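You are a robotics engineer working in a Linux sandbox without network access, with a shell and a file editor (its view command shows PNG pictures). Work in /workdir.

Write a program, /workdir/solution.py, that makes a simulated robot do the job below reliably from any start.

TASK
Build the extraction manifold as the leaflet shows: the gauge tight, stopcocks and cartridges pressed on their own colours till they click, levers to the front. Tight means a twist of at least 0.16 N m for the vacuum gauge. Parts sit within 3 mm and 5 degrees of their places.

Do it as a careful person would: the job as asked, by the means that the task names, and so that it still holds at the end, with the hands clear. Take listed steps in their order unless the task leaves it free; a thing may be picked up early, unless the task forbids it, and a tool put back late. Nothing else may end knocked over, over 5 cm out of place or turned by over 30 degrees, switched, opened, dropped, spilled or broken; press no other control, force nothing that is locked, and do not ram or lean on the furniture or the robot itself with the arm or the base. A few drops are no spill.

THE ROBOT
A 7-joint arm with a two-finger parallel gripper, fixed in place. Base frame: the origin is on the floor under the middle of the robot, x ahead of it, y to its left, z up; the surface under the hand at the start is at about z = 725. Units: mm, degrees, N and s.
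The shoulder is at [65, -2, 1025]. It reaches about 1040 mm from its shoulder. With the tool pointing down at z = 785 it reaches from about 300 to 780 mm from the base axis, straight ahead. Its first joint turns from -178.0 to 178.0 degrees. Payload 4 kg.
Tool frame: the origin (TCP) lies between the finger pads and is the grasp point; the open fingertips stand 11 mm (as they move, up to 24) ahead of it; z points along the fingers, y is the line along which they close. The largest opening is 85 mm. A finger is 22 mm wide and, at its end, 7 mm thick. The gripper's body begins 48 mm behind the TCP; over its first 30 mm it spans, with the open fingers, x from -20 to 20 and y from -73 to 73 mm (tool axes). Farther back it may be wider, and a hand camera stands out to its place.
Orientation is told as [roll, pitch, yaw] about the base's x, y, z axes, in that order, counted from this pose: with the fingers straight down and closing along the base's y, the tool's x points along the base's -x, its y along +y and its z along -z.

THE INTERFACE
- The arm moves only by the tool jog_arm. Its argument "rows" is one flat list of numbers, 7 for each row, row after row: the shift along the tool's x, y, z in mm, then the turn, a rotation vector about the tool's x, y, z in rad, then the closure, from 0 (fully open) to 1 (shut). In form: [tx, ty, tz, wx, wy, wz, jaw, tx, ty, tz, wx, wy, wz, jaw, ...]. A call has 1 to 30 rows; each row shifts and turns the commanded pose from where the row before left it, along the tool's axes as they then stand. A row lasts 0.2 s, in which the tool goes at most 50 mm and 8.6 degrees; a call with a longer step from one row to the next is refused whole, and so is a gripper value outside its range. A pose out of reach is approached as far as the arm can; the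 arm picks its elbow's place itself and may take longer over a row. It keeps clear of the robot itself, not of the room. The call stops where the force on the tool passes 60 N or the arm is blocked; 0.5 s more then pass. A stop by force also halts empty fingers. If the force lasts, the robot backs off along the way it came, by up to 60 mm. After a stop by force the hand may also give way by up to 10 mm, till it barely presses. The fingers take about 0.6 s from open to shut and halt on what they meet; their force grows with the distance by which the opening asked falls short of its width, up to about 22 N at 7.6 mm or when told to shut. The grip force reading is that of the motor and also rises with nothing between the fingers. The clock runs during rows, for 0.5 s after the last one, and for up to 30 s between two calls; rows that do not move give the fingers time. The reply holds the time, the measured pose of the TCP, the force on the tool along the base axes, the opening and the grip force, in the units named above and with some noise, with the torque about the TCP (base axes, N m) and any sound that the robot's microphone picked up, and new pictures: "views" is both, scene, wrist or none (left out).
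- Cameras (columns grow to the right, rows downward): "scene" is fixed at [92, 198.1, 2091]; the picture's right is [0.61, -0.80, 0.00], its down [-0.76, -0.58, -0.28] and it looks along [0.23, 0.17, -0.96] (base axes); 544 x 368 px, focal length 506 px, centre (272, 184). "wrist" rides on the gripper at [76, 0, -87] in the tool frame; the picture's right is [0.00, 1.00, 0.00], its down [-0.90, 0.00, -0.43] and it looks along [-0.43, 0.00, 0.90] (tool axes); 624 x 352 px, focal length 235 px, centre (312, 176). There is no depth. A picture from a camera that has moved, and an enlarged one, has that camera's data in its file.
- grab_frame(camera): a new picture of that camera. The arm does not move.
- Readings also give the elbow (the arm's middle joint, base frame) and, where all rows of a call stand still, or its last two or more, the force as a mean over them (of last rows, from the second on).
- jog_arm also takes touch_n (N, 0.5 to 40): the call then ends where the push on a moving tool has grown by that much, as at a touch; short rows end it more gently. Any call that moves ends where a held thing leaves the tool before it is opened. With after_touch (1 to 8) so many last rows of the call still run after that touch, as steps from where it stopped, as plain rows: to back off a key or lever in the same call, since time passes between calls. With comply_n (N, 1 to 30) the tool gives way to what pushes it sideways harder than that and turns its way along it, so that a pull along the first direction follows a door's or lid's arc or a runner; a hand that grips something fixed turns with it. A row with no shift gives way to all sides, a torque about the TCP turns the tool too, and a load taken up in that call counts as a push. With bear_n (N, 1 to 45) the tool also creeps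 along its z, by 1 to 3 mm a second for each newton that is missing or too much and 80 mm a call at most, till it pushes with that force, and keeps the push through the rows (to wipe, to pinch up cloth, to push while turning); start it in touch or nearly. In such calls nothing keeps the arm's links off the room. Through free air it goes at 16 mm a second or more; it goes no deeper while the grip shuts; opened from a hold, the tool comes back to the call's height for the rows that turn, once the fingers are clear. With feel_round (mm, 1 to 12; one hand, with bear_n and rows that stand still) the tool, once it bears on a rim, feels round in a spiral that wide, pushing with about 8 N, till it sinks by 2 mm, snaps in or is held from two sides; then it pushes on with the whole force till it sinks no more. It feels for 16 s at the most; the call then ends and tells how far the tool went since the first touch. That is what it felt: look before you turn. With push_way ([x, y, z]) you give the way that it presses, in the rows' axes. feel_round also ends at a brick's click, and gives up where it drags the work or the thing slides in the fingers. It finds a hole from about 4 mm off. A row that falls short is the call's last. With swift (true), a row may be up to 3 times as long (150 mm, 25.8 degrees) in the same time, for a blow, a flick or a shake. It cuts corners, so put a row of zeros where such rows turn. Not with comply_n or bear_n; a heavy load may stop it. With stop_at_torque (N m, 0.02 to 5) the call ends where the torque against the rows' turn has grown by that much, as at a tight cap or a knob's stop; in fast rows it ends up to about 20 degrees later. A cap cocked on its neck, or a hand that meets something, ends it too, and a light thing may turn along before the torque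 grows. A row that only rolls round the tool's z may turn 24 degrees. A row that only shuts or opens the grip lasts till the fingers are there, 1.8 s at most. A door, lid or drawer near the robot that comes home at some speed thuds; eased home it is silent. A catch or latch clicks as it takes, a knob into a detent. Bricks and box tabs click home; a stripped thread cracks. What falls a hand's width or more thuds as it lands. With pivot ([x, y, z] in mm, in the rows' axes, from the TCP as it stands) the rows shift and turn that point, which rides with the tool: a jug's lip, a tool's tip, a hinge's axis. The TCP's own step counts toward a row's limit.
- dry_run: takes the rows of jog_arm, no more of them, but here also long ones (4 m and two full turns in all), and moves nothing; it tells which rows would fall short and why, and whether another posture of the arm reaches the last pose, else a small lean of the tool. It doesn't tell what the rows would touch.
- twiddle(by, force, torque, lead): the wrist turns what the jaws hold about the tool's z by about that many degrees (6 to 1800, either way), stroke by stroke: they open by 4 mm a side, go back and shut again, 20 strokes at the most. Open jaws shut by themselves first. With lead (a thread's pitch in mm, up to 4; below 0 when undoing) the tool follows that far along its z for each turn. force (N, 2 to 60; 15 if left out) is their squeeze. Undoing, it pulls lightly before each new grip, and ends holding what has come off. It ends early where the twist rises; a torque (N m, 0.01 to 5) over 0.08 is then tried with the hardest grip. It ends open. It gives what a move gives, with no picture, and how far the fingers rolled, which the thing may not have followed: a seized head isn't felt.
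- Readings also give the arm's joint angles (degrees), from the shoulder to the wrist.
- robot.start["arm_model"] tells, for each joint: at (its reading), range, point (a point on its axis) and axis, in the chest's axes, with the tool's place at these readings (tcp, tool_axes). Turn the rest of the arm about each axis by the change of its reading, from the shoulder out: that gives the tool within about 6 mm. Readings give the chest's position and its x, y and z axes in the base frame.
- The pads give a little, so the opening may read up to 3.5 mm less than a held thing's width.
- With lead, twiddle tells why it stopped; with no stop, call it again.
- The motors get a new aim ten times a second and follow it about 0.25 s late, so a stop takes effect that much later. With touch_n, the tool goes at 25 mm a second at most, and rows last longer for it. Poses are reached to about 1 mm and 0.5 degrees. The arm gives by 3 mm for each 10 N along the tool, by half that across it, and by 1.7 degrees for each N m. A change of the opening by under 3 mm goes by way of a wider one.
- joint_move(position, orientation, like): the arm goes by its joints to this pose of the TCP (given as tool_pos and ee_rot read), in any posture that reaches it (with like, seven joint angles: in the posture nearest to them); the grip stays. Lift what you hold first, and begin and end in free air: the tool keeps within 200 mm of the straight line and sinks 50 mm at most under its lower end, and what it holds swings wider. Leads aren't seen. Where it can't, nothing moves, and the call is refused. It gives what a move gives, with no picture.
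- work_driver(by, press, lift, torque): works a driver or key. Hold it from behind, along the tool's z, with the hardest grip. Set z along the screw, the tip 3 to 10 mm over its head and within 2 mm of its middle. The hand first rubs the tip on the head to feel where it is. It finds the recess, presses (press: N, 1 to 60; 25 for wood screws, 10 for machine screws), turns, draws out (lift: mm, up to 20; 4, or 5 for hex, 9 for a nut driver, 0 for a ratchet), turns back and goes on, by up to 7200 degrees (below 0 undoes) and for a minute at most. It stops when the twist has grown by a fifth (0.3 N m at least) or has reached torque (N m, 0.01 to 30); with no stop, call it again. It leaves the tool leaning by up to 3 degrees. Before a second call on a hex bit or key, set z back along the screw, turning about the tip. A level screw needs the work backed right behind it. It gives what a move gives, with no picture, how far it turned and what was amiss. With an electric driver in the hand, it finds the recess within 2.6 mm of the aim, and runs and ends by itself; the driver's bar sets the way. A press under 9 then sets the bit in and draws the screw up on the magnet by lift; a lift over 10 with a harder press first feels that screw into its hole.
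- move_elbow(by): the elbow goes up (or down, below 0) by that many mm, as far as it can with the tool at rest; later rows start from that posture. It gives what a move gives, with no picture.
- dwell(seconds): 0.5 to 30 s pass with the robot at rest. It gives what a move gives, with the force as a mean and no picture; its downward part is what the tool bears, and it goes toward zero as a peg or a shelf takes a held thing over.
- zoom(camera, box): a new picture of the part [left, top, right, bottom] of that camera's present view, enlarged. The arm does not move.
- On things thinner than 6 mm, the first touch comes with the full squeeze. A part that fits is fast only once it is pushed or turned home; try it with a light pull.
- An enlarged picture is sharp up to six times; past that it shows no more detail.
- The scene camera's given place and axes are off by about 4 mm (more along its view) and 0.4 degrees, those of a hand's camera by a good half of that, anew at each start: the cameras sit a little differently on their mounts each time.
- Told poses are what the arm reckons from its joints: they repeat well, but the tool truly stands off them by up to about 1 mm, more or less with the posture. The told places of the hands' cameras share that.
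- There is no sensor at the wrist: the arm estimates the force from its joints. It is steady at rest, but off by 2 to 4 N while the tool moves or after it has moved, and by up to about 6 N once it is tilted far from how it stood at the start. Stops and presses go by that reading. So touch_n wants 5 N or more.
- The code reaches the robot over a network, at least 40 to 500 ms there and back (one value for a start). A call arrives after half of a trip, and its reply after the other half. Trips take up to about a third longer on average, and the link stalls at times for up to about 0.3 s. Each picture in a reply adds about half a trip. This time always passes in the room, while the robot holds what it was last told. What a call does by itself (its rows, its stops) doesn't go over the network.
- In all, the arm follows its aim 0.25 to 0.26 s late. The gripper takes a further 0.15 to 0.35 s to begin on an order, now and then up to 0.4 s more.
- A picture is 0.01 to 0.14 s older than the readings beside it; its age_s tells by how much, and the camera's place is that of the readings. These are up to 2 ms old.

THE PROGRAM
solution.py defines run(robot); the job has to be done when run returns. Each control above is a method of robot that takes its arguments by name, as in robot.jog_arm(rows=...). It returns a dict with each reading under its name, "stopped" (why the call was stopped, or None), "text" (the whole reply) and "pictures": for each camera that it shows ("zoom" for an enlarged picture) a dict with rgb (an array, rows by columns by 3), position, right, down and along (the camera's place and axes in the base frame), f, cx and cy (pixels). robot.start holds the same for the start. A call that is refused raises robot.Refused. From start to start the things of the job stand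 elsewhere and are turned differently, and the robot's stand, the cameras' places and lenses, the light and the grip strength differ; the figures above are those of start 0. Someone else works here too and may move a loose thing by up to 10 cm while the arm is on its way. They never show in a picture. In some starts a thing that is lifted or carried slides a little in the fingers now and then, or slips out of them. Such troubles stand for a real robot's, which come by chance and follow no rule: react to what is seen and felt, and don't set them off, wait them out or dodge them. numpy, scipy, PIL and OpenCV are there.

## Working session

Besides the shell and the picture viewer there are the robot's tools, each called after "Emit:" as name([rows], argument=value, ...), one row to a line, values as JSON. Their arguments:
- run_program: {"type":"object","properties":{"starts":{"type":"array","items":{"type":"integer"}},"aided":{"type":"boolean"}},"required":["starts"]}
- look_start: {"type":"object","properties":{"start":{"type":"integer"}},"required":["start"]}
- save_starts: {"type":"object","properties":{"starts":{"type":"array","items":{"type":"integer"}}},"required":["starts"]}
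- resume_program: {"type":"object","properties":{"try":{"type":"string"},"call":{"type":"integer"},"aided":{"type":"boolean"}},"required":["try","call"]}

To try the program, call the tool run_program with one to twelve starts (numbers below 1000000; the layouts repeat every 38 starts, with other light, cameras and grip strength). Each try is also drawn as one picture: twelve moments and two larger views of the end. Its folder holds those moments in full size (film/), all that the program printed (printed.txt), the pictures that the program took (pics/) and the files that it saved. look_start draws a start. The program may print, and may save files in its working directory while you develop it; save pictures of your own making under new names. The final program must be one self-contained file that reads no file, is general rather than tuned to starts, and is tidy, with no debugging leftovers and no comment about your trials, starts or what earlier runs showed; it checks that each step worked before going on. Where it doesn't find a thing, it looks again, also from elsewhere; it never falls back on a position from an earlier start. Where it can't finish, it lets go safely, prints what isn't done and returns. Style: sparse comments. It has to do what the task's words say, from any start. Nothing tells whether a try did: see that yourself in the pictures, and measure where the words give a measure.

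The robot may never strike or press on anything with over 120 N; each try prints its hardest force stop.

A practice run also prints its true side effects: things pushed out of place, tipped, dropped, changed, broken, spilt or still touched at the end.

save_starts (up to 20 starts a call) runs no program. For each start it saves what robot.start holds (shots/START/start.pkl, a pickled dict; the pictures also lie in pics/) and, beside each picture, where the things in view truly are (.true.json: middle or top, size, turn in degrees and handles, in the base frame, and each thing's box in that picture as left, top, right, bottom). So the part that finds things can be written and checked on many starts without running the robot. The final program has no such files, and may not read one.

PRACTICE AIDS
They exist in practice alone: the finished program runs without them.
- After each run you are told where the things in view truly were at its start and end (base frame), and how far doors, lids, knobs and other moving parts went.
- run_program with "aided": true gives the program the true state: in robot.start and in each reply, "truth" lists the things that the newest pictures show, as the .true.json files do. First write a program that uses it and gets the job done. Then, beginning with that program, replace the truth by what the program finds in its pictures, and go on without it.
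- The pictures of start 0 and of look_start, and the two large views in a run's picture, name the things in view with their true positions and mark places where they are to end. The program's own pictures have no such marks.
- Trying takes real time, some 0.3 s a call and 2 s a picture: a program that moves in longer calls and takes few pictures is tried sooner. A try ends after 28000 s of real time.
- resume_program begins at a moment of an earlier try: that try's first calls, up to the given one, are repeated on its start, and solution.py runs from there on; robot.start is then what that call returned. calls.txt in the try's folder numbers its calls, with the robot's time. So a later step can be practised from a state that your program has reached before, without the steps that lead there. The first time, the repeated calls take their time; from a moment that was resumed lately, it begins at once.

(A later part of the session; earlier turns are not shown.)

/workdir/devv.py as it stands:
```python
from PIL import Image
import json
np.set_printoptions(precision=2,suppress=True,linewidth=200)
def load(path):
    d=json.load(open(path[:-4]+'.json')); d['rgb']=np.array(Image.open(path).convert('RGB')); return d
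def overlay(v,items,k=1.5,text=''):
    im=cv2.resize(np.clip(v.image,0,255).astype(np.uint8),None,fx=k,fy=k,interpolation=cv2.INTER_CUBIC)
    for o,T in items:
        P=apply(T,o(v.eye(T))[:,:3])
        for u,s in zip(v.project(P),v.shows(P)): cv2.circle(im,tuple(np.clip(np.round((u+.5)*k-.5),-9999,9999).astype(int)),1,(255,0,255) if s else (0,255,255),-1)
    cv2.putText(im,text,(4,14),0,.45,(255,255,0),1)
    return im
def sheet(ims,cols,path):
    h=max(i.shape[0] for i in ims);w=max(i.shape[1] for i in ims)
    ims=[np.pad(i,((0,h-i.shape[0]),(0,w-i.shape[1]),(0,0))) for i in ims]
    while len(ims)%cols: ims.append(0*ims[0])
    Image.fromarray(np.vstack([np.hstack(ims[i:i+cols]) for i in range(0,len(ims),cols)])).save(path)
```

```bash
cd /workdir && sed -n 1,420p src/c_job.py
```

```text
# ---------------------------------------------------------------- the things

class Thing:
    def __init__(self, name, outline, *boxes):
        self.name, self.outline, self.boxes = name, outline, boxes
        self.height = max(high[2] for _, high in boxes)
        self.corners = np.array([corner for box in boxes for corner in itertools.product(*zip(*box))], float)

    def gripped(self, width, bite, gap):
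        """`width` is what the fingers close on, `bite` how far down they reach, `gap` their play when open."""
        self.width, self.bite, self.gap = width, bite, gap
        return self

    def grasp(self, heading, lean=0.0, shift=0.0):
        """The tool's pose in the thing's frame."""
        s, c = abs(np.sin(np.radians(lean))), np.cos(np.radians(lean))
        depth = (self.bite / 2 - 11 * s) / c
        return hand((0, 0, self.height - self.bite / 2), heading, lean) @ pose(shift, 0, depth - fingertip(self.width))


def box(a, b, height):
    return (-a, -b, 0), (a, b, height)


TANK = Thing("tank", tank_outline, box(99, 44, 93), ((98, -44, 0), (166, 44, 42)))
TRAY = Thing("fittings stand", tray_outline, ((-84, -66, 0), (84, 74, 28)))
STAND = Thing("tube stand", stand_outline, box(84, 22, 26))
RACK = Thing("rack", rack_outline, box(89, 33, 8), box(86, 15, 37), box(8, 5, 71)).gripped(16, 22, 14)
LID = Thing("lid", lid_outline, box(98, 42, 14), box(84, 13, 28)).gripped(26, 11.5, 14)
GAUGE = Thing("gauge", gauge_outline, box(19, 19, 32)).gripped(40, 11, 12)
TUBES = [Thing(f"tube {i + 1}", tube_outline, box(7.5, 7.5, 66)).gripped(16, 18, 11) for i in range(4)]
STOPCOCKS = {c: Thing(f"{c} stopcock", stopcock_outline(c), box(6.5, 6.5, 34), ((-3, -16, 11), (3, 0, 31)))
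             .gripped(13, 19, 11) for c in PORTS}
CARTRIDGES = {c: Thing(f"{c} cartridge", cartridge_outline(c), box(7, 7, 66), ((-9, -9, 66), (9, 9, 70)))
              .gripped(19, 18, 10) for c in PORTS}

LARGE = (TANK, TRAY, RACK, STAND, LID)
REVERSED = {RACK: pose(yaw=180), STAND: pose(yaw=180), TRAY: pose(0, 8, 0, 180)}
UPRIGHT = (3, 3, 0, 0, 0, 0)
SLIDING = (0, 1, 5, 0, 8, 0)
LEANS = (0, 4, 8, 12, 16, 20, 25, 30, 35)

GAUGE_SLOT = pose(0, 54, 19)
GAUGE_HOME = pose(146, 0, 33.2)
THREAD_TURN, THREAD_LENGTH = 1080, 3.8
RACK_HOME = pose(0, 0, 13)
LID_HOME = pose(0, 0, 87)


class OutOfReach(Trouble):
    """No grasp can be reached."""


def standing(thing):
    """The slack for fitting a large thing. Only the tank and the lid have edges crisp enough to tell their height."""
    return 8, 8, 1.5 * (thing in (TANK, LID)), 0, 0, 3


def distance_to(points, low, high):
    return np.linalg.norm(np.maximum(0, np.maximum(np.subtract(low, points), np.subtract(points, high))), axis=-1)


# ---------------------------------------------------------------- finding and handling

class Hold:
    """Follows a part that may slide down between the pads, or swing about the line along which they close."""

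    def __init__(self, part, outline, view, tool, T):
        self.pivot = pose(0, 0, part.height - part.bite / 2, heading_of(inv(T) @ tool))
        self.outline = carried(level_edges(outline), inv(self.pivot))
        self.swing = 1.0 if part in LARGE else 2.0
        seen = fit(view, self.outline, T @ self.pivot, SLIDING, (1.2, 0.8, 0.5))[0]
        self.bias, self.usual = inv(T) @ seen, agreement(view, self.outline, seen)
        if np.abs(difference(self.pivot, self.bias)).max() > 4:
            self.bias = self.pivot

    def track(self, view, T):
        """The part's pose, last known as T."""
        last = T @ self.bias
        seen = fit(view, self.outline, last, SLIDING, (1.5, 0.8, 0.5))[0]
        score = agreement(view, self.outline, seen)
        for across, margin in ((0, 0.1), (8, 0.2)):
            if score < 0.8 * self.usual:
                slides = nudge([(x, 0, z, 0, turn, 0) for x in range(-across, across + 1, 2)
                                for z in range(-17, 10) for turn in range(-24, 25, 2)])
                other = fit(view, self.outline, best_of(view, self.outline, last @ slides, 1),
                            (across,) + SLIDING[1:], (1.5, 0.8, 0.5))[0]
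                if agreement(view, self.outline, other) > score + margin:
                    seen, score = other, agreement(view, self.outline, other)
        way = difference(last, seen)
        moved = np.linalg.norm(way[:3]) > 1.2 or np.linalg.norm(way[3:]) > self.swing
        return seen @ inv(self.bias) if moved and score > 0.6 * self.usual else T


class Handler:
    """Keeps track of where things are, and moves them."""

    def __init__(self, robot):
        self.arm = Arm(robot)
        self.eyes = Eyes(robot, self.arm)
        self.places = {}
        self.part = self.held = self.goal = self.hold = None

    def where(self, thing):
        if thing is None:
            return np.eye(4)
        holder, place = self.places[thing]
        return self.where(holder) @ place

    def note(self, thing, holder, T):
        self.places[thing] = holder, inv(self.where(holder)) @ T

    def seen_at(self, thing, T):
        """Notes a large thing's pose. Once the lid is on, the tank goes with it."""
        holder, place = self.places.get(thing, (None, None))
        if holder is TANK and place[2, 3] < TANK.height - 3:
            self.note(TANK, None, T @ inv(place))
        else:
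            self.note(thing, holder, T)

    # -- finding things

    def recognise(self, thing, view, near, radius, slack):
        """A large thing's likeliest pose near a place, and how well it matches."""
        found = search(view, thing.outline, near[2, 3], near[:2, 3] - radius, near[:2, 3] + radius, 2.5, count=3)
        T, share = max((fit(view, thing.outline, T, slack, (5, 3, 2, 1.2, 0.8)) for T in found), key=lambda f: f[1])
        if thing is TRAY and GAUGE not in self.places:
            T = max((T, T @ REVERSED[TRAY]), key=lambda T: fit(view, gauge_outline, T @ GAUGE_SLOT, UPRIGHT)[1])
        elif thing in REVERSED and thing in self.places and T[:2, 0] @ self.where(thing)[:2, 0] < 0:
            T = T @ REVERSED[thing]
        return T, share

    def scene_views(self):
        """Pictures from the fixed camera, with the arm out of its way to one side after another."""
        scene = self.eyes.whole["scene"]
        middle = bearing(scene.on_plane(scene.centre, BENCH) - self.arm.shoulder)
        yield self.eyes.look("scene")
        for swing in (-55, 40, -85, 0):
            place = apply(pose(*self.arm.shoulder[:2], 0, middle + swing), (430, 0, BENCH + 320))
            self.travel(hand(place, middle + swing + np.clip(self.arm.joints[6], -120, 120)))
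            yield self.eyes.look("scene")

    def survey(self, things):
        """Finds large things with the fixed camera."""
        missing, shoulder = list(things), self.arm.shoulder[:2]
        for view, enough in zip(self.scene_views(), (0.6, 0.55, 0.5, 0.45, 0.4)):
            corners = view.on_plane(view.size * [[0, 0], [1, 0], [0, 1], [1, 1]], BENCH)[:, :2]
            low, high = (np.clip(c, shoulder - 980, shoulder + 980) for c in (corners.min(0), corners.max(0)))
            for thing in list(missing):
                z = self.where(thing)[2, 3] if thing in self.places else BENCH
                near = search(view, thing.outline, z, low, high, count=1)[0]
                closer = self.eyes.look("scene", apply(near, thing.corners), 45)
                T, share = self.recognise(thing, closer, near, 50, (8, 8, 8, 0, 0, 3))
                if share > enough:
                    self.seen_at(thing, pose(*T[:2, 3], z, yaw_of(T)))
                    missing.remove(thing)
            if not missing:
                return
        raise Trouble("not found: " + ", ".join(thing.name for thing in missing))

    def look(self, thing=None, T=None, margin=6.0):
        """A picture from the hand, enlarged round a thing."""
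        points = thing and apply(self.where(thing) if T is None else T, thing.corners)
        view = self.eyes.look("wrist", points, margin)
        for other in self.places:
            if other is not thing and (other not in LARGE or other is self.part):
                T = self.arm.now @ self.held if other is self.part else self.where(other)
                view.blinds += [(T, *box) for box in other.boxes]
        return view

    def sight(self, thing):
        """Measures a large thing from where the hand is. Tells whether it was about where it was thought to be."""
        before, slack = self.where(thing), standing(thing)
        view = self.look(thing, margin=12)
        T, share = fit(view, thing.outline, before, slack)
        for radius in (20, 150):
            if share < 0.65:
                other = self.recognise(thing, view if radius < 100 else self.look(), before, radius, slack)
                if other[1] > share + 0.05:
                    T, share = other
        if share < 0.45:
            self.survey([thing])
            return False
        self.seen_at(thing, T)
        moved = difference(before, T)
        return np.hypot(*moved[:2]) < 25 and abs(moved[5]) < 8

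    def overlook(self, T, heading, height):
        """Goes where the hand's camera has a good view of a place."""
        self.travel(self.arm.reachable(hand(apply(T, (0, 0, height)), heading)))

    # -- moving about

    def obstacles(self, but=None):
        return [(self.where(thing), *box) for thing in self.places for box in thing.boxes
                if thing not in (self.part, but)]

    def effort(self, tool, opening, obstacles):
        """How bad a pose is for the arm's reach and for the hand's room."""
        strain = self.arm.strain(tool)
        if strain == np.inf:
            return strain
        side = opening / 2 + 19
        balls = np.array([(85, 0, -97, 29), (50, 0, -110, 25), (60, 25, -150, 28), (60, -25, -150, 28),
                          (0, 0, -130, 48), (0, 0, -190, 48), (0, 20, -85, 38), (0, -20, -85, 38),
                          (0, 52, -62, 20), (0, -52, -62, 20), (0, side, -34, 16), (0, -side, -34, 16)])
        room = min((distance_to(apply(inv(T) @ tool, balls[:, :3]), low, high) - balls[:, 3]).min()
                   for T, low, high in obstacles)
        return np.inf if room < -2 else strain + max(0.0, 12 - room) / 2

    def travel(self, tool):
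        top = max([BENCH + 93] + [T[2, 3] + high[2] for T, _, high in self.obstacles()])
        hang = 30.0
        if self.part:
            hang = max(hang, np.linalg.norm(self.held[:3, 3]) + (20 if self.part in LARGE else 4))
        self.arm.travel(tool, top + hang + 18)

    def choose(self, part, lift, target, options):
        """The easiest of several (grasp, place on the target, rise over that place, cost)."""
        obstacles, opening = self.obstacles(part), part.width + part.gap
        start, end = self.where(part), self.where(target)
        best, lowest, known = None, np.inf, {}

        def effort(tool, rise):
            key = (np.round(tool, 2) + 0).tobytes()
            if key not in known:
                known[key] = self.effort(tool, opening, obstacles) + self.arm.strain(raised(tool, rise))
            return known[key]

        for grasp, place, rise, cost in sorted(options, key=lambda option: option[3]):
            if cost >= lowest:
                break
            cost += effort(start @ grasp, lift)
            if cost < lowest:
                cost += effort(end @ place @ grasp, rise)
                cost += abs(self.arm.wind(end @ place @ grasp) - self.arm.wind(start @ grasp)) / 90
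            if cost < lowest:
                best, lowest = (grasp, place), cost
        if best is None:
            raise OutOfReach("it is out of reach")
        return best

    # -- picking

    def showing(self, part):
        """The outline of what stands out of a part's holder."""
        holder, place = self.places[part]
        return above(part.outline, holder.height - 1 - place[2, 3]) if holder in (TRAY, STAND) else part.outline

    def pick(self, part, lift, target, options):
        """Takes up a part, with a grasp that also suits one of its places on the target."""
        if self.part is part:
            return
        arm = self.arm
        arm.jaw = 1 - (part.width + part.gap) / 85
        for _ in range(4):
            grasp, place = self.choose(part, lift, target, options)
            self.travel(arm.reachable(raised(self.where(part) @ grasp, part.bite + 30), 3))
            if self.sight(part if part in LARGE else self.places[part][0]) and arm.spare(self.where(part) @ grasp) > 0:
                break
        else:
            raise Trouble("it doesn't stay in one place")
        start, shown = self.where(part), self.showing(part)
        if part not in LARGE:
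            view = self.look(part)
            start, share = fit(view, shown, start, (2, 2, 0, 0, 0, 0), (2.5, 1.5, 0.8))
            if share < 0.35:
                raise Trouble("it isn't in its place")
            if part in STOPCOCKS.values():
                start = find_lever(view, start, 12)
        tool = start @ grasp
        arm.go(raised(tool, part.bite + 6), 15, 0)
        arm.align(raised(tool, part.bite + 3), (0, 0, 20), 0.7, 2)
        if not arm.go(tool, 3, touch_n=9):
            raise Trouble("the fingers met something")
        arm.grip(0)
        start = arm.now @ pose(y=-apply(inv(arm.now) @ start, (0, 0, part.height))[1]) @ inv(arm.now) @ start
        view = self.look(part, start)
        seen, share = fit(view, shown, start, (2, 2, 0, 0, 0, 2 * (part in LARGE)), (2, 1.2, 0.6))
        if part in LARGE:
            start = seen
        if share < 0.3 or not part.width - 5 < arm.width < part.width + 2.5:
            raise Trouble("the fingers didn't get a proper hold")
        self.part, self.held, self.goal, arm.holding = part, inv(arm.now) @ start, (target, place), True
        self.hold = Hold(part, shown, view, arm.now, start)
        arm.go(raised(arm.aim, lift), 8, 0)

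    def check_hold(self):
        """Measures how far the part has slid in the fingers since it was taken."""
        T = self.arm.now @ self.held
        view = self.eyes.look("wrist", apply(T, self.part.corners), 8)
        self.held = inv(self.arm.now) @ self.hold.track(view, T)
        return view

    # -- placing

    def tool_for(self, goal):
        return goal @ inv(self.held)

    def short_of(self, goal):
        return (self.arm.now @ self.held)[2, 3] - goal[2, 3]

    def bring(self, hover):
        """Carries the held part over its place, and measures where that is."""
        target, place = self.goal
        for _ in range(4):
            self.travel(self.arm.reachable(self.tool_for(self.where(target) @ hover @ place), 3))
            if self.sight_deck() if target is RACK else self.sight(target):
                return self.where(target) @ place
        raise Trouble(f"the {target.name} doesn't stay in one place")

    def lower(self, goal, depth):
        """Lowers the held part into an opening that is `depth` deep, till it touches."""
        arm, tool = self.arm, self.tool_for(goal)
        arm.go(arm.reachable(raised(tool, depth + 8), 0), 12, 0)
        arm.align(raised(tool, depth + 3), self.held[:3, 3], 0.4, 3)
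        path = arm.straight(arm.aim, raised(tool, depth - 3), 1.0)
        arm.follow(path + arm.straight(path[-1], raised(tool, -3), 1.0 + depth / 25), 0, touch_n=7)

    def insert(self, goal, depth, within=3.0):
        arm = self.arm
        self.lower(goal, depth)
        if self.short_of(goal) > max(within - 1, depth - 4):
            arm.press(9, feel_round=4)
            arm.go(raised(arm.aim, -3 - max(0.0, self.short_of(goal))), 1.0 + depth / 25, 0, touch_n=7)
        if self.short_of(goal) > within:
            raise Trouble("it doesn't go down into its place")

    def release(self, rise=30):
        arm, part = self.arm, self.part
        self.places[part], self.part = self.goal, None
        arm.grip(arm.width + part.gap)
        arm.go(arm.reachable(raised(arm.aim, part.bite + 4), 0), 8, 0)
        arm.go(arm.reachable(raised(arm.aim, rise), 3))

    def confirm(self, part, outline=None):
        """Looks whether a small part stands where it was put."""
        goal = self.where(part)
        seen, share = fit(self.look(part), outline or part.outline, goal, (3, 3, 0, 0, 0, 0), (3, 1.5, 0.8))
        if share < 0.35 or np.linalg.norm(difference(goal, seen)[:3]) > 3:
            raise Trouble("it doesn't stand where it was put")

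    def back_off(self):
        """Comes up into free air after a trouble."""
        arm = self.arm
        if not arm.holding:
            self.part = None
            if arm.jaw == 1:
                arm.grip(arm.width + 12)
        self.travel(arm.reachable(raised(arm.now, max(5.0, BENCH + 220 - arm.now[2, 3]))))

    # -- things that are hard to reach

    def fetch(self, part, headings, leans, homes, rise):
        """Takes up the rack or the lid. Where one grasp doesn't do, it rests across the tank for another."""
        options = [(part.grasp(h, lean), home, rise, lean) for h in headings for lean in leans for home in homes]
        options += [(part.grasp(h, lean), pose(0, 0, TANK.height, yaw), 20, 60 + lean + abs(yaw % 180 - 90) / 10)
                    for h in headings for lean in LEANS for yaw in range(0, 360, 15) if 30 < yaw % 180 < 150]
        for _ in range(8):
            try:
                self.pick(part, 20, TANK, options)
            except OutOfReach:
                self.pull(part, headings)
                continue
            if self.goal[1][2, 3] < TANK.height:
                return
            self.insert(self.bring_large(20), 2, 6)
            self.release()
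        raise Trouble("it stays out of reach")

    def bring_large(self, rise, aside=0.0):
        goal = self.bring(pose(0, aside, 130 - self.goal[1][2, 3]))
        self.arm.go(self.arm.reachable(self.tool_for(raised(goal, rise + 10)), 0))
        self.check_hold()
        return goal

    def pull(self, part, headings):
        """Draws the rack or the lid a step nearer, with shut fingers hooked behind its ridge."""
        arm = self.arm
        for _ in range(3):
            self.overlook(self.where(part), bearing(self.where(part)[:3, 3] - arm.shoulder), 150)
            if self.sight(part):
                break
        T = self.where(part)
        if T[:3, 1] @ (T[:3, 3] - arm.shoulder) < 0:
            T = T @ pose(yaw=180)
        (a, b, floor), (_, ridge, top) = part.boxes[0][1], part.boxes[1][1]
        obstacles, rim = self.obstacles(part), rectangle(0, 0, floor, a, b, EITHER, 15)[:, :3]
        plans = []
        for x, lean in itertools.product((-65, 65) if part is RACK else (-65, 0, 65), range(15, 56, 5)):
            behind_ridge = ridge + 7 + 10 * np.tan(np.radians(lean))
            hook = T @ hand((x, behind_ridge, top - 10), 90, lean) @ pose(11, 0, -fingertip(0))
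            end = pose(*-57 * T[:3, 1]) @ hook
            shift = 50 / (1 + (x / 80) ** 2)
            after = T @ pose(0, -shift, 0, -np.degrees(shift * x / 80 ** 2))
            room = min(distance_to(apply(inv(at) @ after, rim), low, high).min() for at, low, high in obstacles)
            spare = max(arm.spare(after @ part.grasp(h, 30)) for h in headings)
            plans.append((self.effort(hook, 0, obstacles) + self.effort(end, 0, obstacles) + lean / 4
                          + 8 * max(0.0, 12 - room) - min(spare, 25), hook, end))
        cost, hook, end = min(plans, key=lambda plan: plan[0])
        if cost == np.inf:
            raise Trouble("it is out of reach")
        arm.jaw = 0.98
        self.travel(arm.reachable(raised(hook, 25), 0))
        arm.align(raised(hook, 14), (0, 0, 20), 1.5, 1)
        if arm.go(hook, 4, 0, touch_n=10):
            arm.go(end, 5, 0, touch_n=25)
        arm.go(arm.reachable(pose(*2 * T[:2, 1], 30) @ arm.aim, 0), 10)


# ---------------------------------------------------------------- the leaflet's steps

class Job(Handler):
    turned = 0.0

    def find_things(self):
        """Finds the large things, and the seat of the hand's camera from three views of the tank."""
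        self.survey(LARGE)
```

```bash
cd /workdir && sed -n '421,$p' src/c_job.py; cat mk.py dev.py ed.py lg.sh
```

```text
        views, poses = [], []
        out = bearing(self.where(TANK)[:3, 3] - self.arm.shoulder)
        for wind in np.array([115, 0, -115]) * np.sign(self.arm.joints[6] or 1):
            self.overlook(self.where(TANK) @ pose(25), out + wind, 215)
            if not self.sight(TANK):
                raise Trouble("the tank has moved")
            views.append(self.look(TANK, margin=12))
            poses.append(self.where(TANK))
        mount, tank, miss = calibrate(views, poses, tank_outline)
        if miss > 1.0:
            raise Trouble("the views of the tank don't agree")
        self.eyes.mount = mount
        self.note(TANK, None, tank)
        self.places.update({tube: (STAND, pose(x, 0, 5)) for tube, x in zip(TUBES, ROW)})

    def read_tray(self):
        """Notes which colour stands where in the fittings stand, and where the levers point."""
        for _ in range(3):
            self.overlook(self.where(TRAY) @ pose(0, -10), yaw_of(self.where(TRAY)) + 90, 160)
            if self.sight(TRAY):
                break
        tray = self.where(TRAY)
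        view = self.eyes.look("wrist", apply(tray, [(x, y, z) for x in (-75, 75) for y, z in ((-66, 54), (10, 28))]), 4)
        self.places[GAUGE] = TRAY, GAUGE_SLOT
        for parts, y, z, radius, band in ((STOPCOCKS, -48.3, 20, 6, 28), (CARTRIDGES, 0, 3, 7.5, 36)):
            slots = [tray @ pose(x, y, z) for x in ROW]
            tints = []
            for T in slots:
                ring = arc(0, 0, band, radius, EITHER, 9, np.radians(bearing(view.eye(T))), 0.7)[:, :3]
                tints.append(unit(np.median(view.colours(apply(T, ring)), axis=0)))
            order = max(itertools.permutations(PORTS), key=lambda o: sum(t @ HUES[c] for t, c in zip(tints, o)))
            for colour, T in zip(order, slots):
                if parts is STOPCOCKS:
                    T = find_lever(view, fit(view, parts[colour].outline, T, (2, 2, 0, 0, 0, 0), (2, 1))[0], 60)
                self.note(parts[colour], TRAY, T)

    def gauge_strokes(self):
        """The hand's first heading, the span through which it can turn the gauge, and its lean."""
        home = (self.where(TANK) @ GAUGE_HOME)[:3, 3]
        out, obstacles = bearing(home - self.arm.shoulder), self.obstacles(GAUGE)
        plans = []
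        for lean in LEANS:
            def free(wind):
                tool = pose(*home) @ GAUGE.grasp(out + wind, lean)
                return self.effort(tool, 50, obstacles) < np.inf and self.arm.spare(raised(tool, 15)) > 5

            runs = [list(run) for fine, run in itertools.groupby(range(-140, 141, 10), free) if fine]
            plans += [(out + run[-1], run[-1] - run[0], lean) for run in runs if len(run) > 4]
        if not plans:
            raise Trouble("the gauge's block is out of reach")
        return max(plans, key=lambda plan: min(plan[1], 120) + plan[1] / 100 - plan[2])

    def set_gauge(self):
        first, _, lean = self.gauge_strokes()
        first -= yaw_of(self.where(TANK))
        self.pick(GAUGE, 14, TANK, [(GAUGE.grasp(h, lean), GAUGE_HOME @ pose(0, 0, THREAD_LENGTH, first - h), 15, 0)
                                    for h in range(0, 360, 15)])
        goal = self.bring(pose(z=85))
        self.check_hold()
        self.insert(goal, 4.6, 2.8)

    def tighten_gauge(self):
        arm = self.arm
        first, span, lean = self.gauge_strokes()
        home = pose(*(self.where(TANK) @ GAUGE_HOME)[:3, 3])

        def start():
            return raised(home @ GAUGE.grasp(first, lean), THREAD_LENGTH * max(0.0, 1 - self.turned / THREAD_TURN))

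        def swung(tool, angle):
            return home @ pose(yaw=-angle) @ inv(home) @ tool

        def twists(angle):
            """The readings while the hand turns on in small steps."""
            readings = []
            for more in (3, 6, 9, 12):
                arm.go(swung(start(), angle + more), rest=1)
                readings.append(arm.moment[2])
            return np.array(readings)

        if not self.part:
            arm.jaw = 1 - 52 / 85
            self.travel(arm.reachable(raised(start(), 20), 3))
            arm.go(start(), 3, touch_n=9)
        while self.turned < THREAD_TURN + 600:
            if not self.part:
                arm.align(start(), (0, 0, 20), 0.7, 2)
                arm.grip(0)
            sink = THREAD_LENGTH / THREAD_TURN * np.clip(THREAD_TURN - self.turned, 0, span)
            shares = np.linspace(0, 1, int(span / 8) + 2)
            stroke = [raised(swung(arm.aim, span * share), -1 - sink * share) for share in shares]
            free = arm.follow(stroke, 0, stop_at_torque=0.3)
            angle = span if free else np.clip((first - heading_of(arm.now) + 10) % 360 - 10, 0, span)
            self.turned += max(angle, 10)
            self.places[GAUGE], self.part = (TANK, GAUGE_HOME), None
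            arm.grip(50)
            if not free or self.turned > THREAD_TURN:
                angle = max(0, angle - 26)
                arm.follow([swung(start(), angle + more) for more in (20, 13, 6, 0)])
                idle = twists(angle).mean()
                arm.grip(0)
                twist = twists(angle + 12) - idle
                arm.grip(52)
                angle += 24
                if self.turned > 0.8 * THREAD_TURN and (twist.mean() > 0.2 or twist.max() > 0.32):
                    arm.go(arm.reachable(raised(arm.aim, 15), 0), 8, 0)
                    return
            arm.follow([swung(start(), a) for a in np.linspace(angle, 0, int(angle / 8) + 2)])
        self.turned = THREAD_TURN
        raise Trouble("it doesn't come tight")

    def fit_rack(self):
        self.fetch(RACK, (90, 270), LEANS[:3], (RACK_HOME, RACK_HOME @ pose(yaw=180)), 95)
        self.insert(self.bring_large(90), 80)
        self.release(40)
        if not self.seated(RACK, rack_deck_outline):
            raise Trouble("it doesn't sit in the tank")

    def seated(self, thing, outline):
        """Measures the rack or the lid, and tells whether it is in its place on the tank."""
        T, share = fit(self.look(thing), outline, self.where(thing), (2, 2, 1, 0, 0, 1), (2.5, 1.5, 0.8))
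        if share < 0.35 or np.linalg.norm(difference(self.where(thing), T)[:3]) > 3:
            return False
        self.note(thing, TANK, T)
        return True

    def sight_deck(self):
        """Measures the rack in the tank. Where it isn't as it was, looks for the tank from higher up."""
        if self.seated(RACK, rack_deck_outline):
            return True
        self.overlook(self.where(TANK) @ pose(25), heading_of(self.arm.now), 260)
        self.sight(TANK)
        return False

    def fit_tube(self, tube, x):
        options = []
        for side, lean in itertools.product((0, 180), LEANS[:7]):
            off_handle = 3.0 * np.sign(x) * (1 if side == 0 else -1) * (abs(x) < 30)
            options += [(tube.grasp(h, lean, off_handle), pose(x, 0, 3, side - h), 45, lean) for h in range(0, 360, 15)]
        self.pick(tube, 26, RACK, options)
        goal = self.bring(pose(z=92))
        self.check_hold()
        self.insert(goal, 34)
        self.release()
        self.confirm(tube, above(tube.outline, 40))

    def fit_lid(self):
        self.fetch(LID, (0, 180), LEANS, [LID_HOME], 20)
        # The lid would hide the tank, so it waits beside it while that is measured.
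        aside = 100 * np.sign(apply(inv(self.where(TANK)), self.arm.shoulder)[1])
        self.insert(self.bring_large(16, aside), 6)
        self.release(50)
        if not self.seated(LID, lid_outline):
            raise Trouble("it doesn't sit on the tank")

    def plug(self, goal):
        """Presses the held part home till it clicks."""
        arm, part = self.arm, self.part
        clicks = arm.clicks
        self.lower(goal, 8)
        if arm.clicks == clicks:
            arm.press(15, 8)
        if arm.clicks == clicks:
            arm.press(20, feel_round=4)
        if arm.clicks == clicks:
            self.check_hold()
            if self.short_of(goal) > 2:
                raise Trouble("it doesn't click home")
        else:
            arm.press(12, 3)
        self.release()
        self.confirm(part)

    def fit_stopcock(self, colour):
        part = STOPCOCKS[colour]
        self.pick(part, 12, LID, [(part.grasp(h, lean), pose(PORTS[colour], 0, 20), 12, abs(lean) + h / 6)
                                  for h in (90, 270) for lean in LEANS[:6] + (-4, -8, -12)])
        goal = self.bring(pose(z=30))
        self.check_lever(goal)
        self.plug(goal)

    def check_lever(self, goal):
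        """Measures how a stopcock has turned in the fingers, with its white lever against the lid's coloured field."""
        arm, lever = self.arm, np.array([0, -13.5, 30.7])
        for _ in range(4):
            ray = lever - (inv(self.held) @ self.eyes.seat)[:3, 3]
            spot = lever - ray * (lever[2] + 26) / ray[2]
            arm.go(arm.reachable(self.tool_for(goal @ pose(-spot[0], -27.5 - spot[1], 20)), 0), 15)
            view = self.check_hold()
            T = fit(view, above(self.part.outline, 32), arm.now @ self.held, (1, 1, 0, 0, 0, 0), (1, 0.5))[0]
            square = T @ pose(yaw=heading_of(inv(self.held)) % 180 - 90)
            turn = difference(T, find_lever(view, square, 20))[5]
            if abs(turn) < 1.8:
                return
            self.held, self.hold.bias = self.held @ pose(yaw=turn), pose(yaw=-turn) @ self.hold.bias
        raise Trouble("it keeps turning in the fingers")

    def fit_cartridge(self, colour):
        part = CARTRIDGES[colour]
        self.pick(part, 29, LID, [
            (part.grasp(h, lean), pose(PORTS[colour], 0, 46, side - h), 12, lean + 3 * abs(np.cos(np.radians(side))))
            for lean in LEANS[:6] for h in range(0, 360, 30) for side in range(0, 360, 30)])
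        goal = self.bring(pose(z=30))
        self.check_hold()
        self.plug(goal)

    def steps(self):
        return ([("finding the things", self.find_things), ("reading the colours", self.read_tray),
                 ("gauge", self.set_gauge), ("tightening the gauge", self.tighten_gauge), ("rack", self.fit_rack)]
                + [(tube.name, partial(self.fit_tube, tube, x)) for tube, x in zip(TUBES, ROW)]
                + [("lid", self.fit_lid)]
                + [(f"{c} stopcock", partial(self.fit_stopcock, c)) for c in PORTS]
                + [(f"{c} cartridge", partial(self.fit_cartridge, c)) for c in PORTS])

    def attempt(self, name, step):
        for _ in range(3):
            try:
                step()
                return True
            except Trouble as trouble:
                print(f"{name}: {trouble}")
                with suppress(Trouble):
                    self.back_off()
        return False


def run(robot):
    job = Job(robot)
    steps = job.steps()
    while steps and job.attempt(*steps[0]):
        steps.pop(0)
    with suppress(Trouble):
        job.back_off()
    print("Not done: " + ", ".join(name for name, _ in steps) if steps else "The manifold is built.")
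import sys,base64,pickle,glob,argparse
p=argparse.ArgumentParser();p.add_argument('--state');p.add_argument('--until');p.add_argument('--final',action='store_true');p.add_argument('--nopics',action='store_true');p.add_argument('--extra');p.add_argument('--at');p.add_argument('--call',type=int);p.add_argument('--skip',default='');a=p.parse_args()
s=''.join(open(f).read() for f in sorted(glob.glob('src/*.py')))
if not a.final:
    st=base64.b64encode(open(a.state,'rb').read()).decode() if a.state else None
    arm=pickle.load(open('shots/0/start.pkl','rb'))['arm_model']
    s+=f"\nSTATE={st!r}\nAT={a.at!r}\nCALL={a.call!r}\nSKIP={a.skip!r}\nUNTIL={a.until!r}\nPICS={not a.nopics}\nARM={arm!r}\nDEVV={open('devv.py').read()!r}\n"+open('dev.py').read()
    if a.extra: s+=open(a.extra).read()
open('solution.py','w').write(s); compile(s,'solution.py','exec')

# ======== DEV
import time, sys, pickle, base64, traceback, os, io
exec(DEVV)
LOG=open('log.txt','w'); N=[0]; NP=[0]; NV=[0]; TRUTH={}; FITS=open('fits.pkl','wb'); JOB=[None]; DROP={}; LASTV=[None]
def log(*a): print(' '.join(' '.join(str(x) for x in a).split()).replace('[ ','['),file=LOG,flush=True)
def caller(k=2,n=3):
    f=sys._getframe(k);o=[]
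    while f and len(o)<n:
        if f.f_code.co_name not in('call','follow','<lambda>','<listcomp>','w','go','g','hook'): o.append(f.f_code.co_name)
        f=f.f_back
    return '<'.join(o)
def six(T): return np.r_[T[:3,3],yaw_of(T),tilt_of(T)].round(1)
class Spy:
    def __init__(s,r): s.r=r; s.start=r.start; s.Refused=r.Refused
    def __getattr__(s,name):
        def w(**k):
            cut=None
            if name=='jog_arm' and DROP.get(TRUTH.get('step')) is not None and JOB[0].arm.holding and 'bring' in caller(2,4) and len(k['rows'])>28:
                rows=np.reshape(k['rows'],(-1,7)); cut=int(DROP.pop(TRUTH['step'])*len(rows)); rows=np.vstack([rows,0*rows[:4]])[:cut+4].copy(); rows[cut:,6]=1-(JOB[0].arm.width+14)/85; k['rows']=rows.ravel().tolist()
            try: r=getattr(s.r,name)(**k)
            except s.Refused as e: log('REFUSED',name,e); raise
            N[0]+=1
            if cut is not None: r=dict(r,stopped='the held thing left the tool'); log('DROPPED at row',cut)
            if 'truth' in r: TRUTH['l']=r['truth']
            if 'tool_pos' in r:
                known=('clock','tool_pos','ee_rot','force','mean force','moment','gripper_width','grip_force','joint angles','elbow','joints allow','chest')
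                extra=' | '.join('TOUCH' if 'changed by as much' in l else 'TORQUE' if 'torque grew' in l else l[:220] for l in r['text'].split('\n') if not l.startswith(known))
                o=','.join(f'{a[:5]}={b}' for a,b in k.items() if a not in('rows','push_way'))
                j=r['joint angles']
                log(f"#{N[0]} {r['clock']} {name if name!='jog_arm' else len(k['rows'])//7} {caller(2,2)} {o} {r['tool_pos']} {r['ee_rot']} F{r['force']} M{r['moment'][2]} w{r['gripper_width']} j{j[2]:.0f},{j[3]:.0f},{j[6]:.0f} {'>> '+extra if extra else ''}".replace(', ',','))
            return r
        return w
_vi=View.__init__
def hook(s,picture,gains,*a,**k): _vi(s,picture,gains,*a,**k); s.raw=picture['rgb']; s.gains=gains; s.id=None
View.__init__=hook
def keep(view):
    if view.id is None:
        NV[0]+=1; view.id=NV[0]; a=JOB[0].arm
        pickle.dump(('view',view.id,dict(png=cv2.imencode('.png',np.uint8(view.raw))[1],gains=view.gains,T=view.T,told=view.told,f=view.f,centre=view.centre,size=view.size,blinds=view.blinds,linkage=view.linkage,now=a.now,width=a.width,truth=TRUTH.get('l'),call=N[0])),FITS)
    return view.id
_fit=fit
def fit(view,outline,T,slack,*a,**k):
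    Q,s=_fit(view,outline,T,slack,*a,**k); LASTV[0]=view; NP[0]+=1; nm=outline.__qualname__.split(".")[0].replace('_outline','')
    log(f'fit{NP[0]} {nm} {caller(2,2)} s{s:.2f} d{difference(T,Q).round(1)+0} -> {six(Q)}')
    pickle.dump(('fit',NP[0],dict(view=keep(view),name=nm,by=caller(2,2),step=TRUTH.get('step'),T=T,Q=Q,s=s,pts=outline(view.eye(Q))[:,:3])),FITS); FITS.flush()
    return Q,s
def truth_of(name):
    return [(t['centre'],t['yaw'],t['tilt'],t['foot_top_z']) for t in TRUTH.get('l',[]) if t['name'].endswith(name.rstrip(' 1234'))]
def mid(part,T): return apply(T,(part.corners.min(0)+part.corners.max(0))/2)
_ch=Handler.check_hold
def hook(self,*a,**k):
    h=self.held.copy(); r=_ch(self,*a,**k); T=self.arm.now@self.held; c=mid(self.part,T)
    t=truth_of(self.part.name); t=min(t,key=lambda t:np.linalg.norm(t[0]-c)) if t else None
    d=difference(np.eye(4),self.held@inv(h)).round(1)+0
    log('HOLD',self.part.name,f'SLID {d}' if d.any() else '','tilt %.1f'%tilt_of(T),*(('err',(c-t[0]).round(1),'yaw %.1f'%wrap(yaw_of(T)-t[1]),'true tilt',t[2]) if t else ())); return r
Handler.check_hold=hook
_steps=Job.steps
def state(job):
    d={k:v for k,v in vars(job).items() if k not in('arm','eyes','hold')}
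    return d,job.eyes.mount,job.eyes.seat,job.eyes.gains,job.arm.jaw,job.arm.aim,job.arm.holding
ALL={p.name:p for p in [GAUGE,*LARGE,*TUBES,*STOPCOCKS.values(),*CARTRIDGES.values()]}
class Pk(pickle.Pickler):
    def persistent_id(s,o): return o.name if isinstance(o,Thing) else None
class Up(pickle.Unpickler):
    def persistent_load(s,i): return ALL[i]
def steps(self):
    out=[]; L=_steps(self); JOB[0]=self
    if STATE:
        name,N[0],(d,self.eyes.mount,self.eyes.seat,self.eyes.gains,self.arm.jaw,self.arm.aim,self.arm.holding)=Up(io.BytesIO(base64.b64decode(STATE))).load()
        N[0]=(CALL or N[0])+3
        if AT: name=AT; self.arm.aim=self.arm.now; self.arm.jaw=1-self.arm.width/85
        vars(self).update(d); L=L[[n for n,_ in L].index(name):]
    if UNTIL: L=L[:[n for n,_ in L].index(UNTIL)+1]
    L=[(n,f) for n,f in L if not any(s and s in n for s in SKIP.split(','))]
    for name,f in L:
        def g(name=name,f=f):
            log(f'=== {name} at call {N[0]} real {time.time()-T0:.0f}'); TRUTH['step']=name
            with open(f'state_{N[0]}.pkl','wb') as o: Pk(o).dump((name,N[0],state(self)))
            try: return f()
            except Exception as e:
                log('!!!',name,repr(e),[(x.name,x.lineno) for x in traceback.extract_tb(e.__traceback__)[1:]]); log('TRUTH',truth_of(name)); raise
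        out.append((name,g))
    return out
Job.steps=steps
_run=run; T0=time.time()
def run(robot):
    s=Spy(robot)
    if STATE:
        s.start=dict(robot.dwell(seconds=.5)); s.start['arm_model']=ARM
        s.start['pictures']={c:robot.grab_frame(camera=c)['pictures'][c] for c in('scene','wrist')}
    try: _run(s)
    finally: log(f'END real {time.time()-T0:.0f}')
V='src/a_vision.py';A='src/b_arm.py';J='src/c_job.py'
def sub(f,a,b,n=1):
    s=open(f).read(); assert a in s,(f,a); open(f,'w').write(s.replace(a,b,n))
def span(f,a,b,new):
    s=open(f).read(); i=s.index(a); j=s.index(b,i) if b else len(s); open(f,'w').write(s[:i]+new+s[j:])
#!/bin/bash
# lg.sh run pattern [width]
for d in $(ls -d runs/$1*); do echo "## $d"; grep -E "$2" $d/log.txt | cut -c1-${3:-200}; done
```

```bash
cd /workdir && python3 mk.py && ls runs | tail -15 && cat tmp/x_drop.py tmp/fallen.py && cat fm.py && nproc
```

```text
016_start9
017_start14
017_start15
017_start16
017_start17
017_start18
017_start39
017_start40
017_start46
018_start10
018_start12
018_start14
018_start3
018_start5
018_start7

RNG=np.random.default_rng(int(time.time()*1000)%99999)
def _run(robot):
    job=Job(robot); steps=job.steps(); large=None
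    for name,step in steps:
        if name.startswith('tighten'): continue
        part=ALL.get(name)
        if part and large is None: large=wrap(yaw_of(job.where(TANK)))>0
        if large and part not in (GAUGE,RACK,LID): continue
        if part and (large or part not in LARGE): DROP[name]=RNG.uniform(0,.8)
        try: step()
        except Slipped:
            at=job.arm.now; job.part=None; del job.places[part]
            for t in (1,3):
                robot.dwell(seconds=t); robot.grab_frame(camera='scene'); L=truth_of(name)
            L=[l for l in L if l[2]>3 or part in LARGE] ; L=[l for l in L if all(np.linalg.norm(np.subtract(l[0],s))>3 for s in SEEN)]
            log('FELL',name,'from',at[:3,3].round(0),'tank',apply(inv(job.where(TANK)),at[:3,3]).round(0),'->',L,[apply(inv(job.where(TANK)),l[0]).round(0) for l in L])
            if L:
                c=np.array(L[0][0]); SEEN.append(c)
                with suppress(Trouble):
                    job.arm.jaw=0; job.overlook(pose(*c[:2],BENCH),bearing(c-job.arm.shoulder),200)
                    log('PIC',keep(job.eyes.look('wrist',c+[[-60,-60,0],[60,60,0],[60,-60,0],[-60,60,0]],20))); FITS.flush()
        except Trouble: job.back_off()
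SEEN=[]
import sys,re; sys.path.insert(0,'.')
from fm import *
def fallen():
    out=[]
    for run in sorted(glob.glob('runs/018*')):
        R=records(run[5:]); nm=None
        for l in open(run+'/log.txt'):
            if l.startswith('FELL'): nm=l[5:l.index(' from')]; L=l[l.index('-> ')+3:]; L=eval(L[:L.index(')]')+2]) if ')]' in L else None
            if l.startswith('PIC') and L[0][0][2]>700: out.append((run[9:],nm,L[0],view_of(R,int(l.split()[1]))))
    return out
if __name__=='__main__':
    F=fallen(); ims=[]
    for i,(run,nm,t,v) in enumerate(F):
        if t[2]<60: continue
        c=v.project(np.array(t[0])); s=v.scale(np.array(t[0]))*(95 if nm=='rack' else 42 if 'cart' in nm or 'tube' in nm else 28)
        M=np.array([[130/s,0,130-c[0]*130/s],[0,130/s,130-c[1]*130/s]]); im=cv2.warpAffine(np.uint8(v.image.clip(0,255)),M,(260,260),flags=cv2.INTER_CUBIC)
        cv2.putText(im,f'{i} {run} {nm}',(3,12),0,.4,(255,255,0),1); ims.append(im)
    sheet(ims,6,'tmp/m.png')
import sys,glob,pickle
exec(''.join(open(f).read() for f in sorted(glob.glob('src/*.py')))); exec(open('devv.py').read())
def records(run):
    d=(glob.glob(f'runs/{run}') or sorted(glob.glob(f'runs/{run}*')))[-1]; R={'view':{},'fit':{}}
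    with open(d+'/fits.pkl','rb') as f:
        while True:
            try: k,i,v=pickle.load(f)
            except (EOFError,pickle.UnpicklingError): break
            R.setdefault(k,{})[i]=v
    return R
def view_of(R,i):
    d=R['view'][i]; v=View.__new__(View); vars(v).update(d)
    if 'linkage' not in d:
        v.linkage=[b for b in v.blinds if b[2][1]==75]; v.blinds=[b for b in v.blinds if b[2][1]!=75]
    v.raw=cv2.imdecode(d['png'],1); v.image=cv2.GaussianBlur(np.float32(v.raw)*np.float32(d['gains']),(0,0),0.7); return v
if __name__=='__main__':
    R=records(sys.argv[1]); ims=[]
    for n in sys.argv[4:]:
        if n[0]=='v': ims.append(overlay(view_of(R,int(n[1:])),[],float(sys.argv[3]),n)); continue
        f=R['fit'][int(n)]; v=view_of(R,f['view'])
        ims.append(overlay(v,[(lambda e:f['pts'],f['Q'])],float(sys.argv[3]),f"{n} #{v.call} {f['by']} {f['s']:.2f}"))
    sheet(ims,int(sys.argv[2]),'tmp/m.png')
2
```

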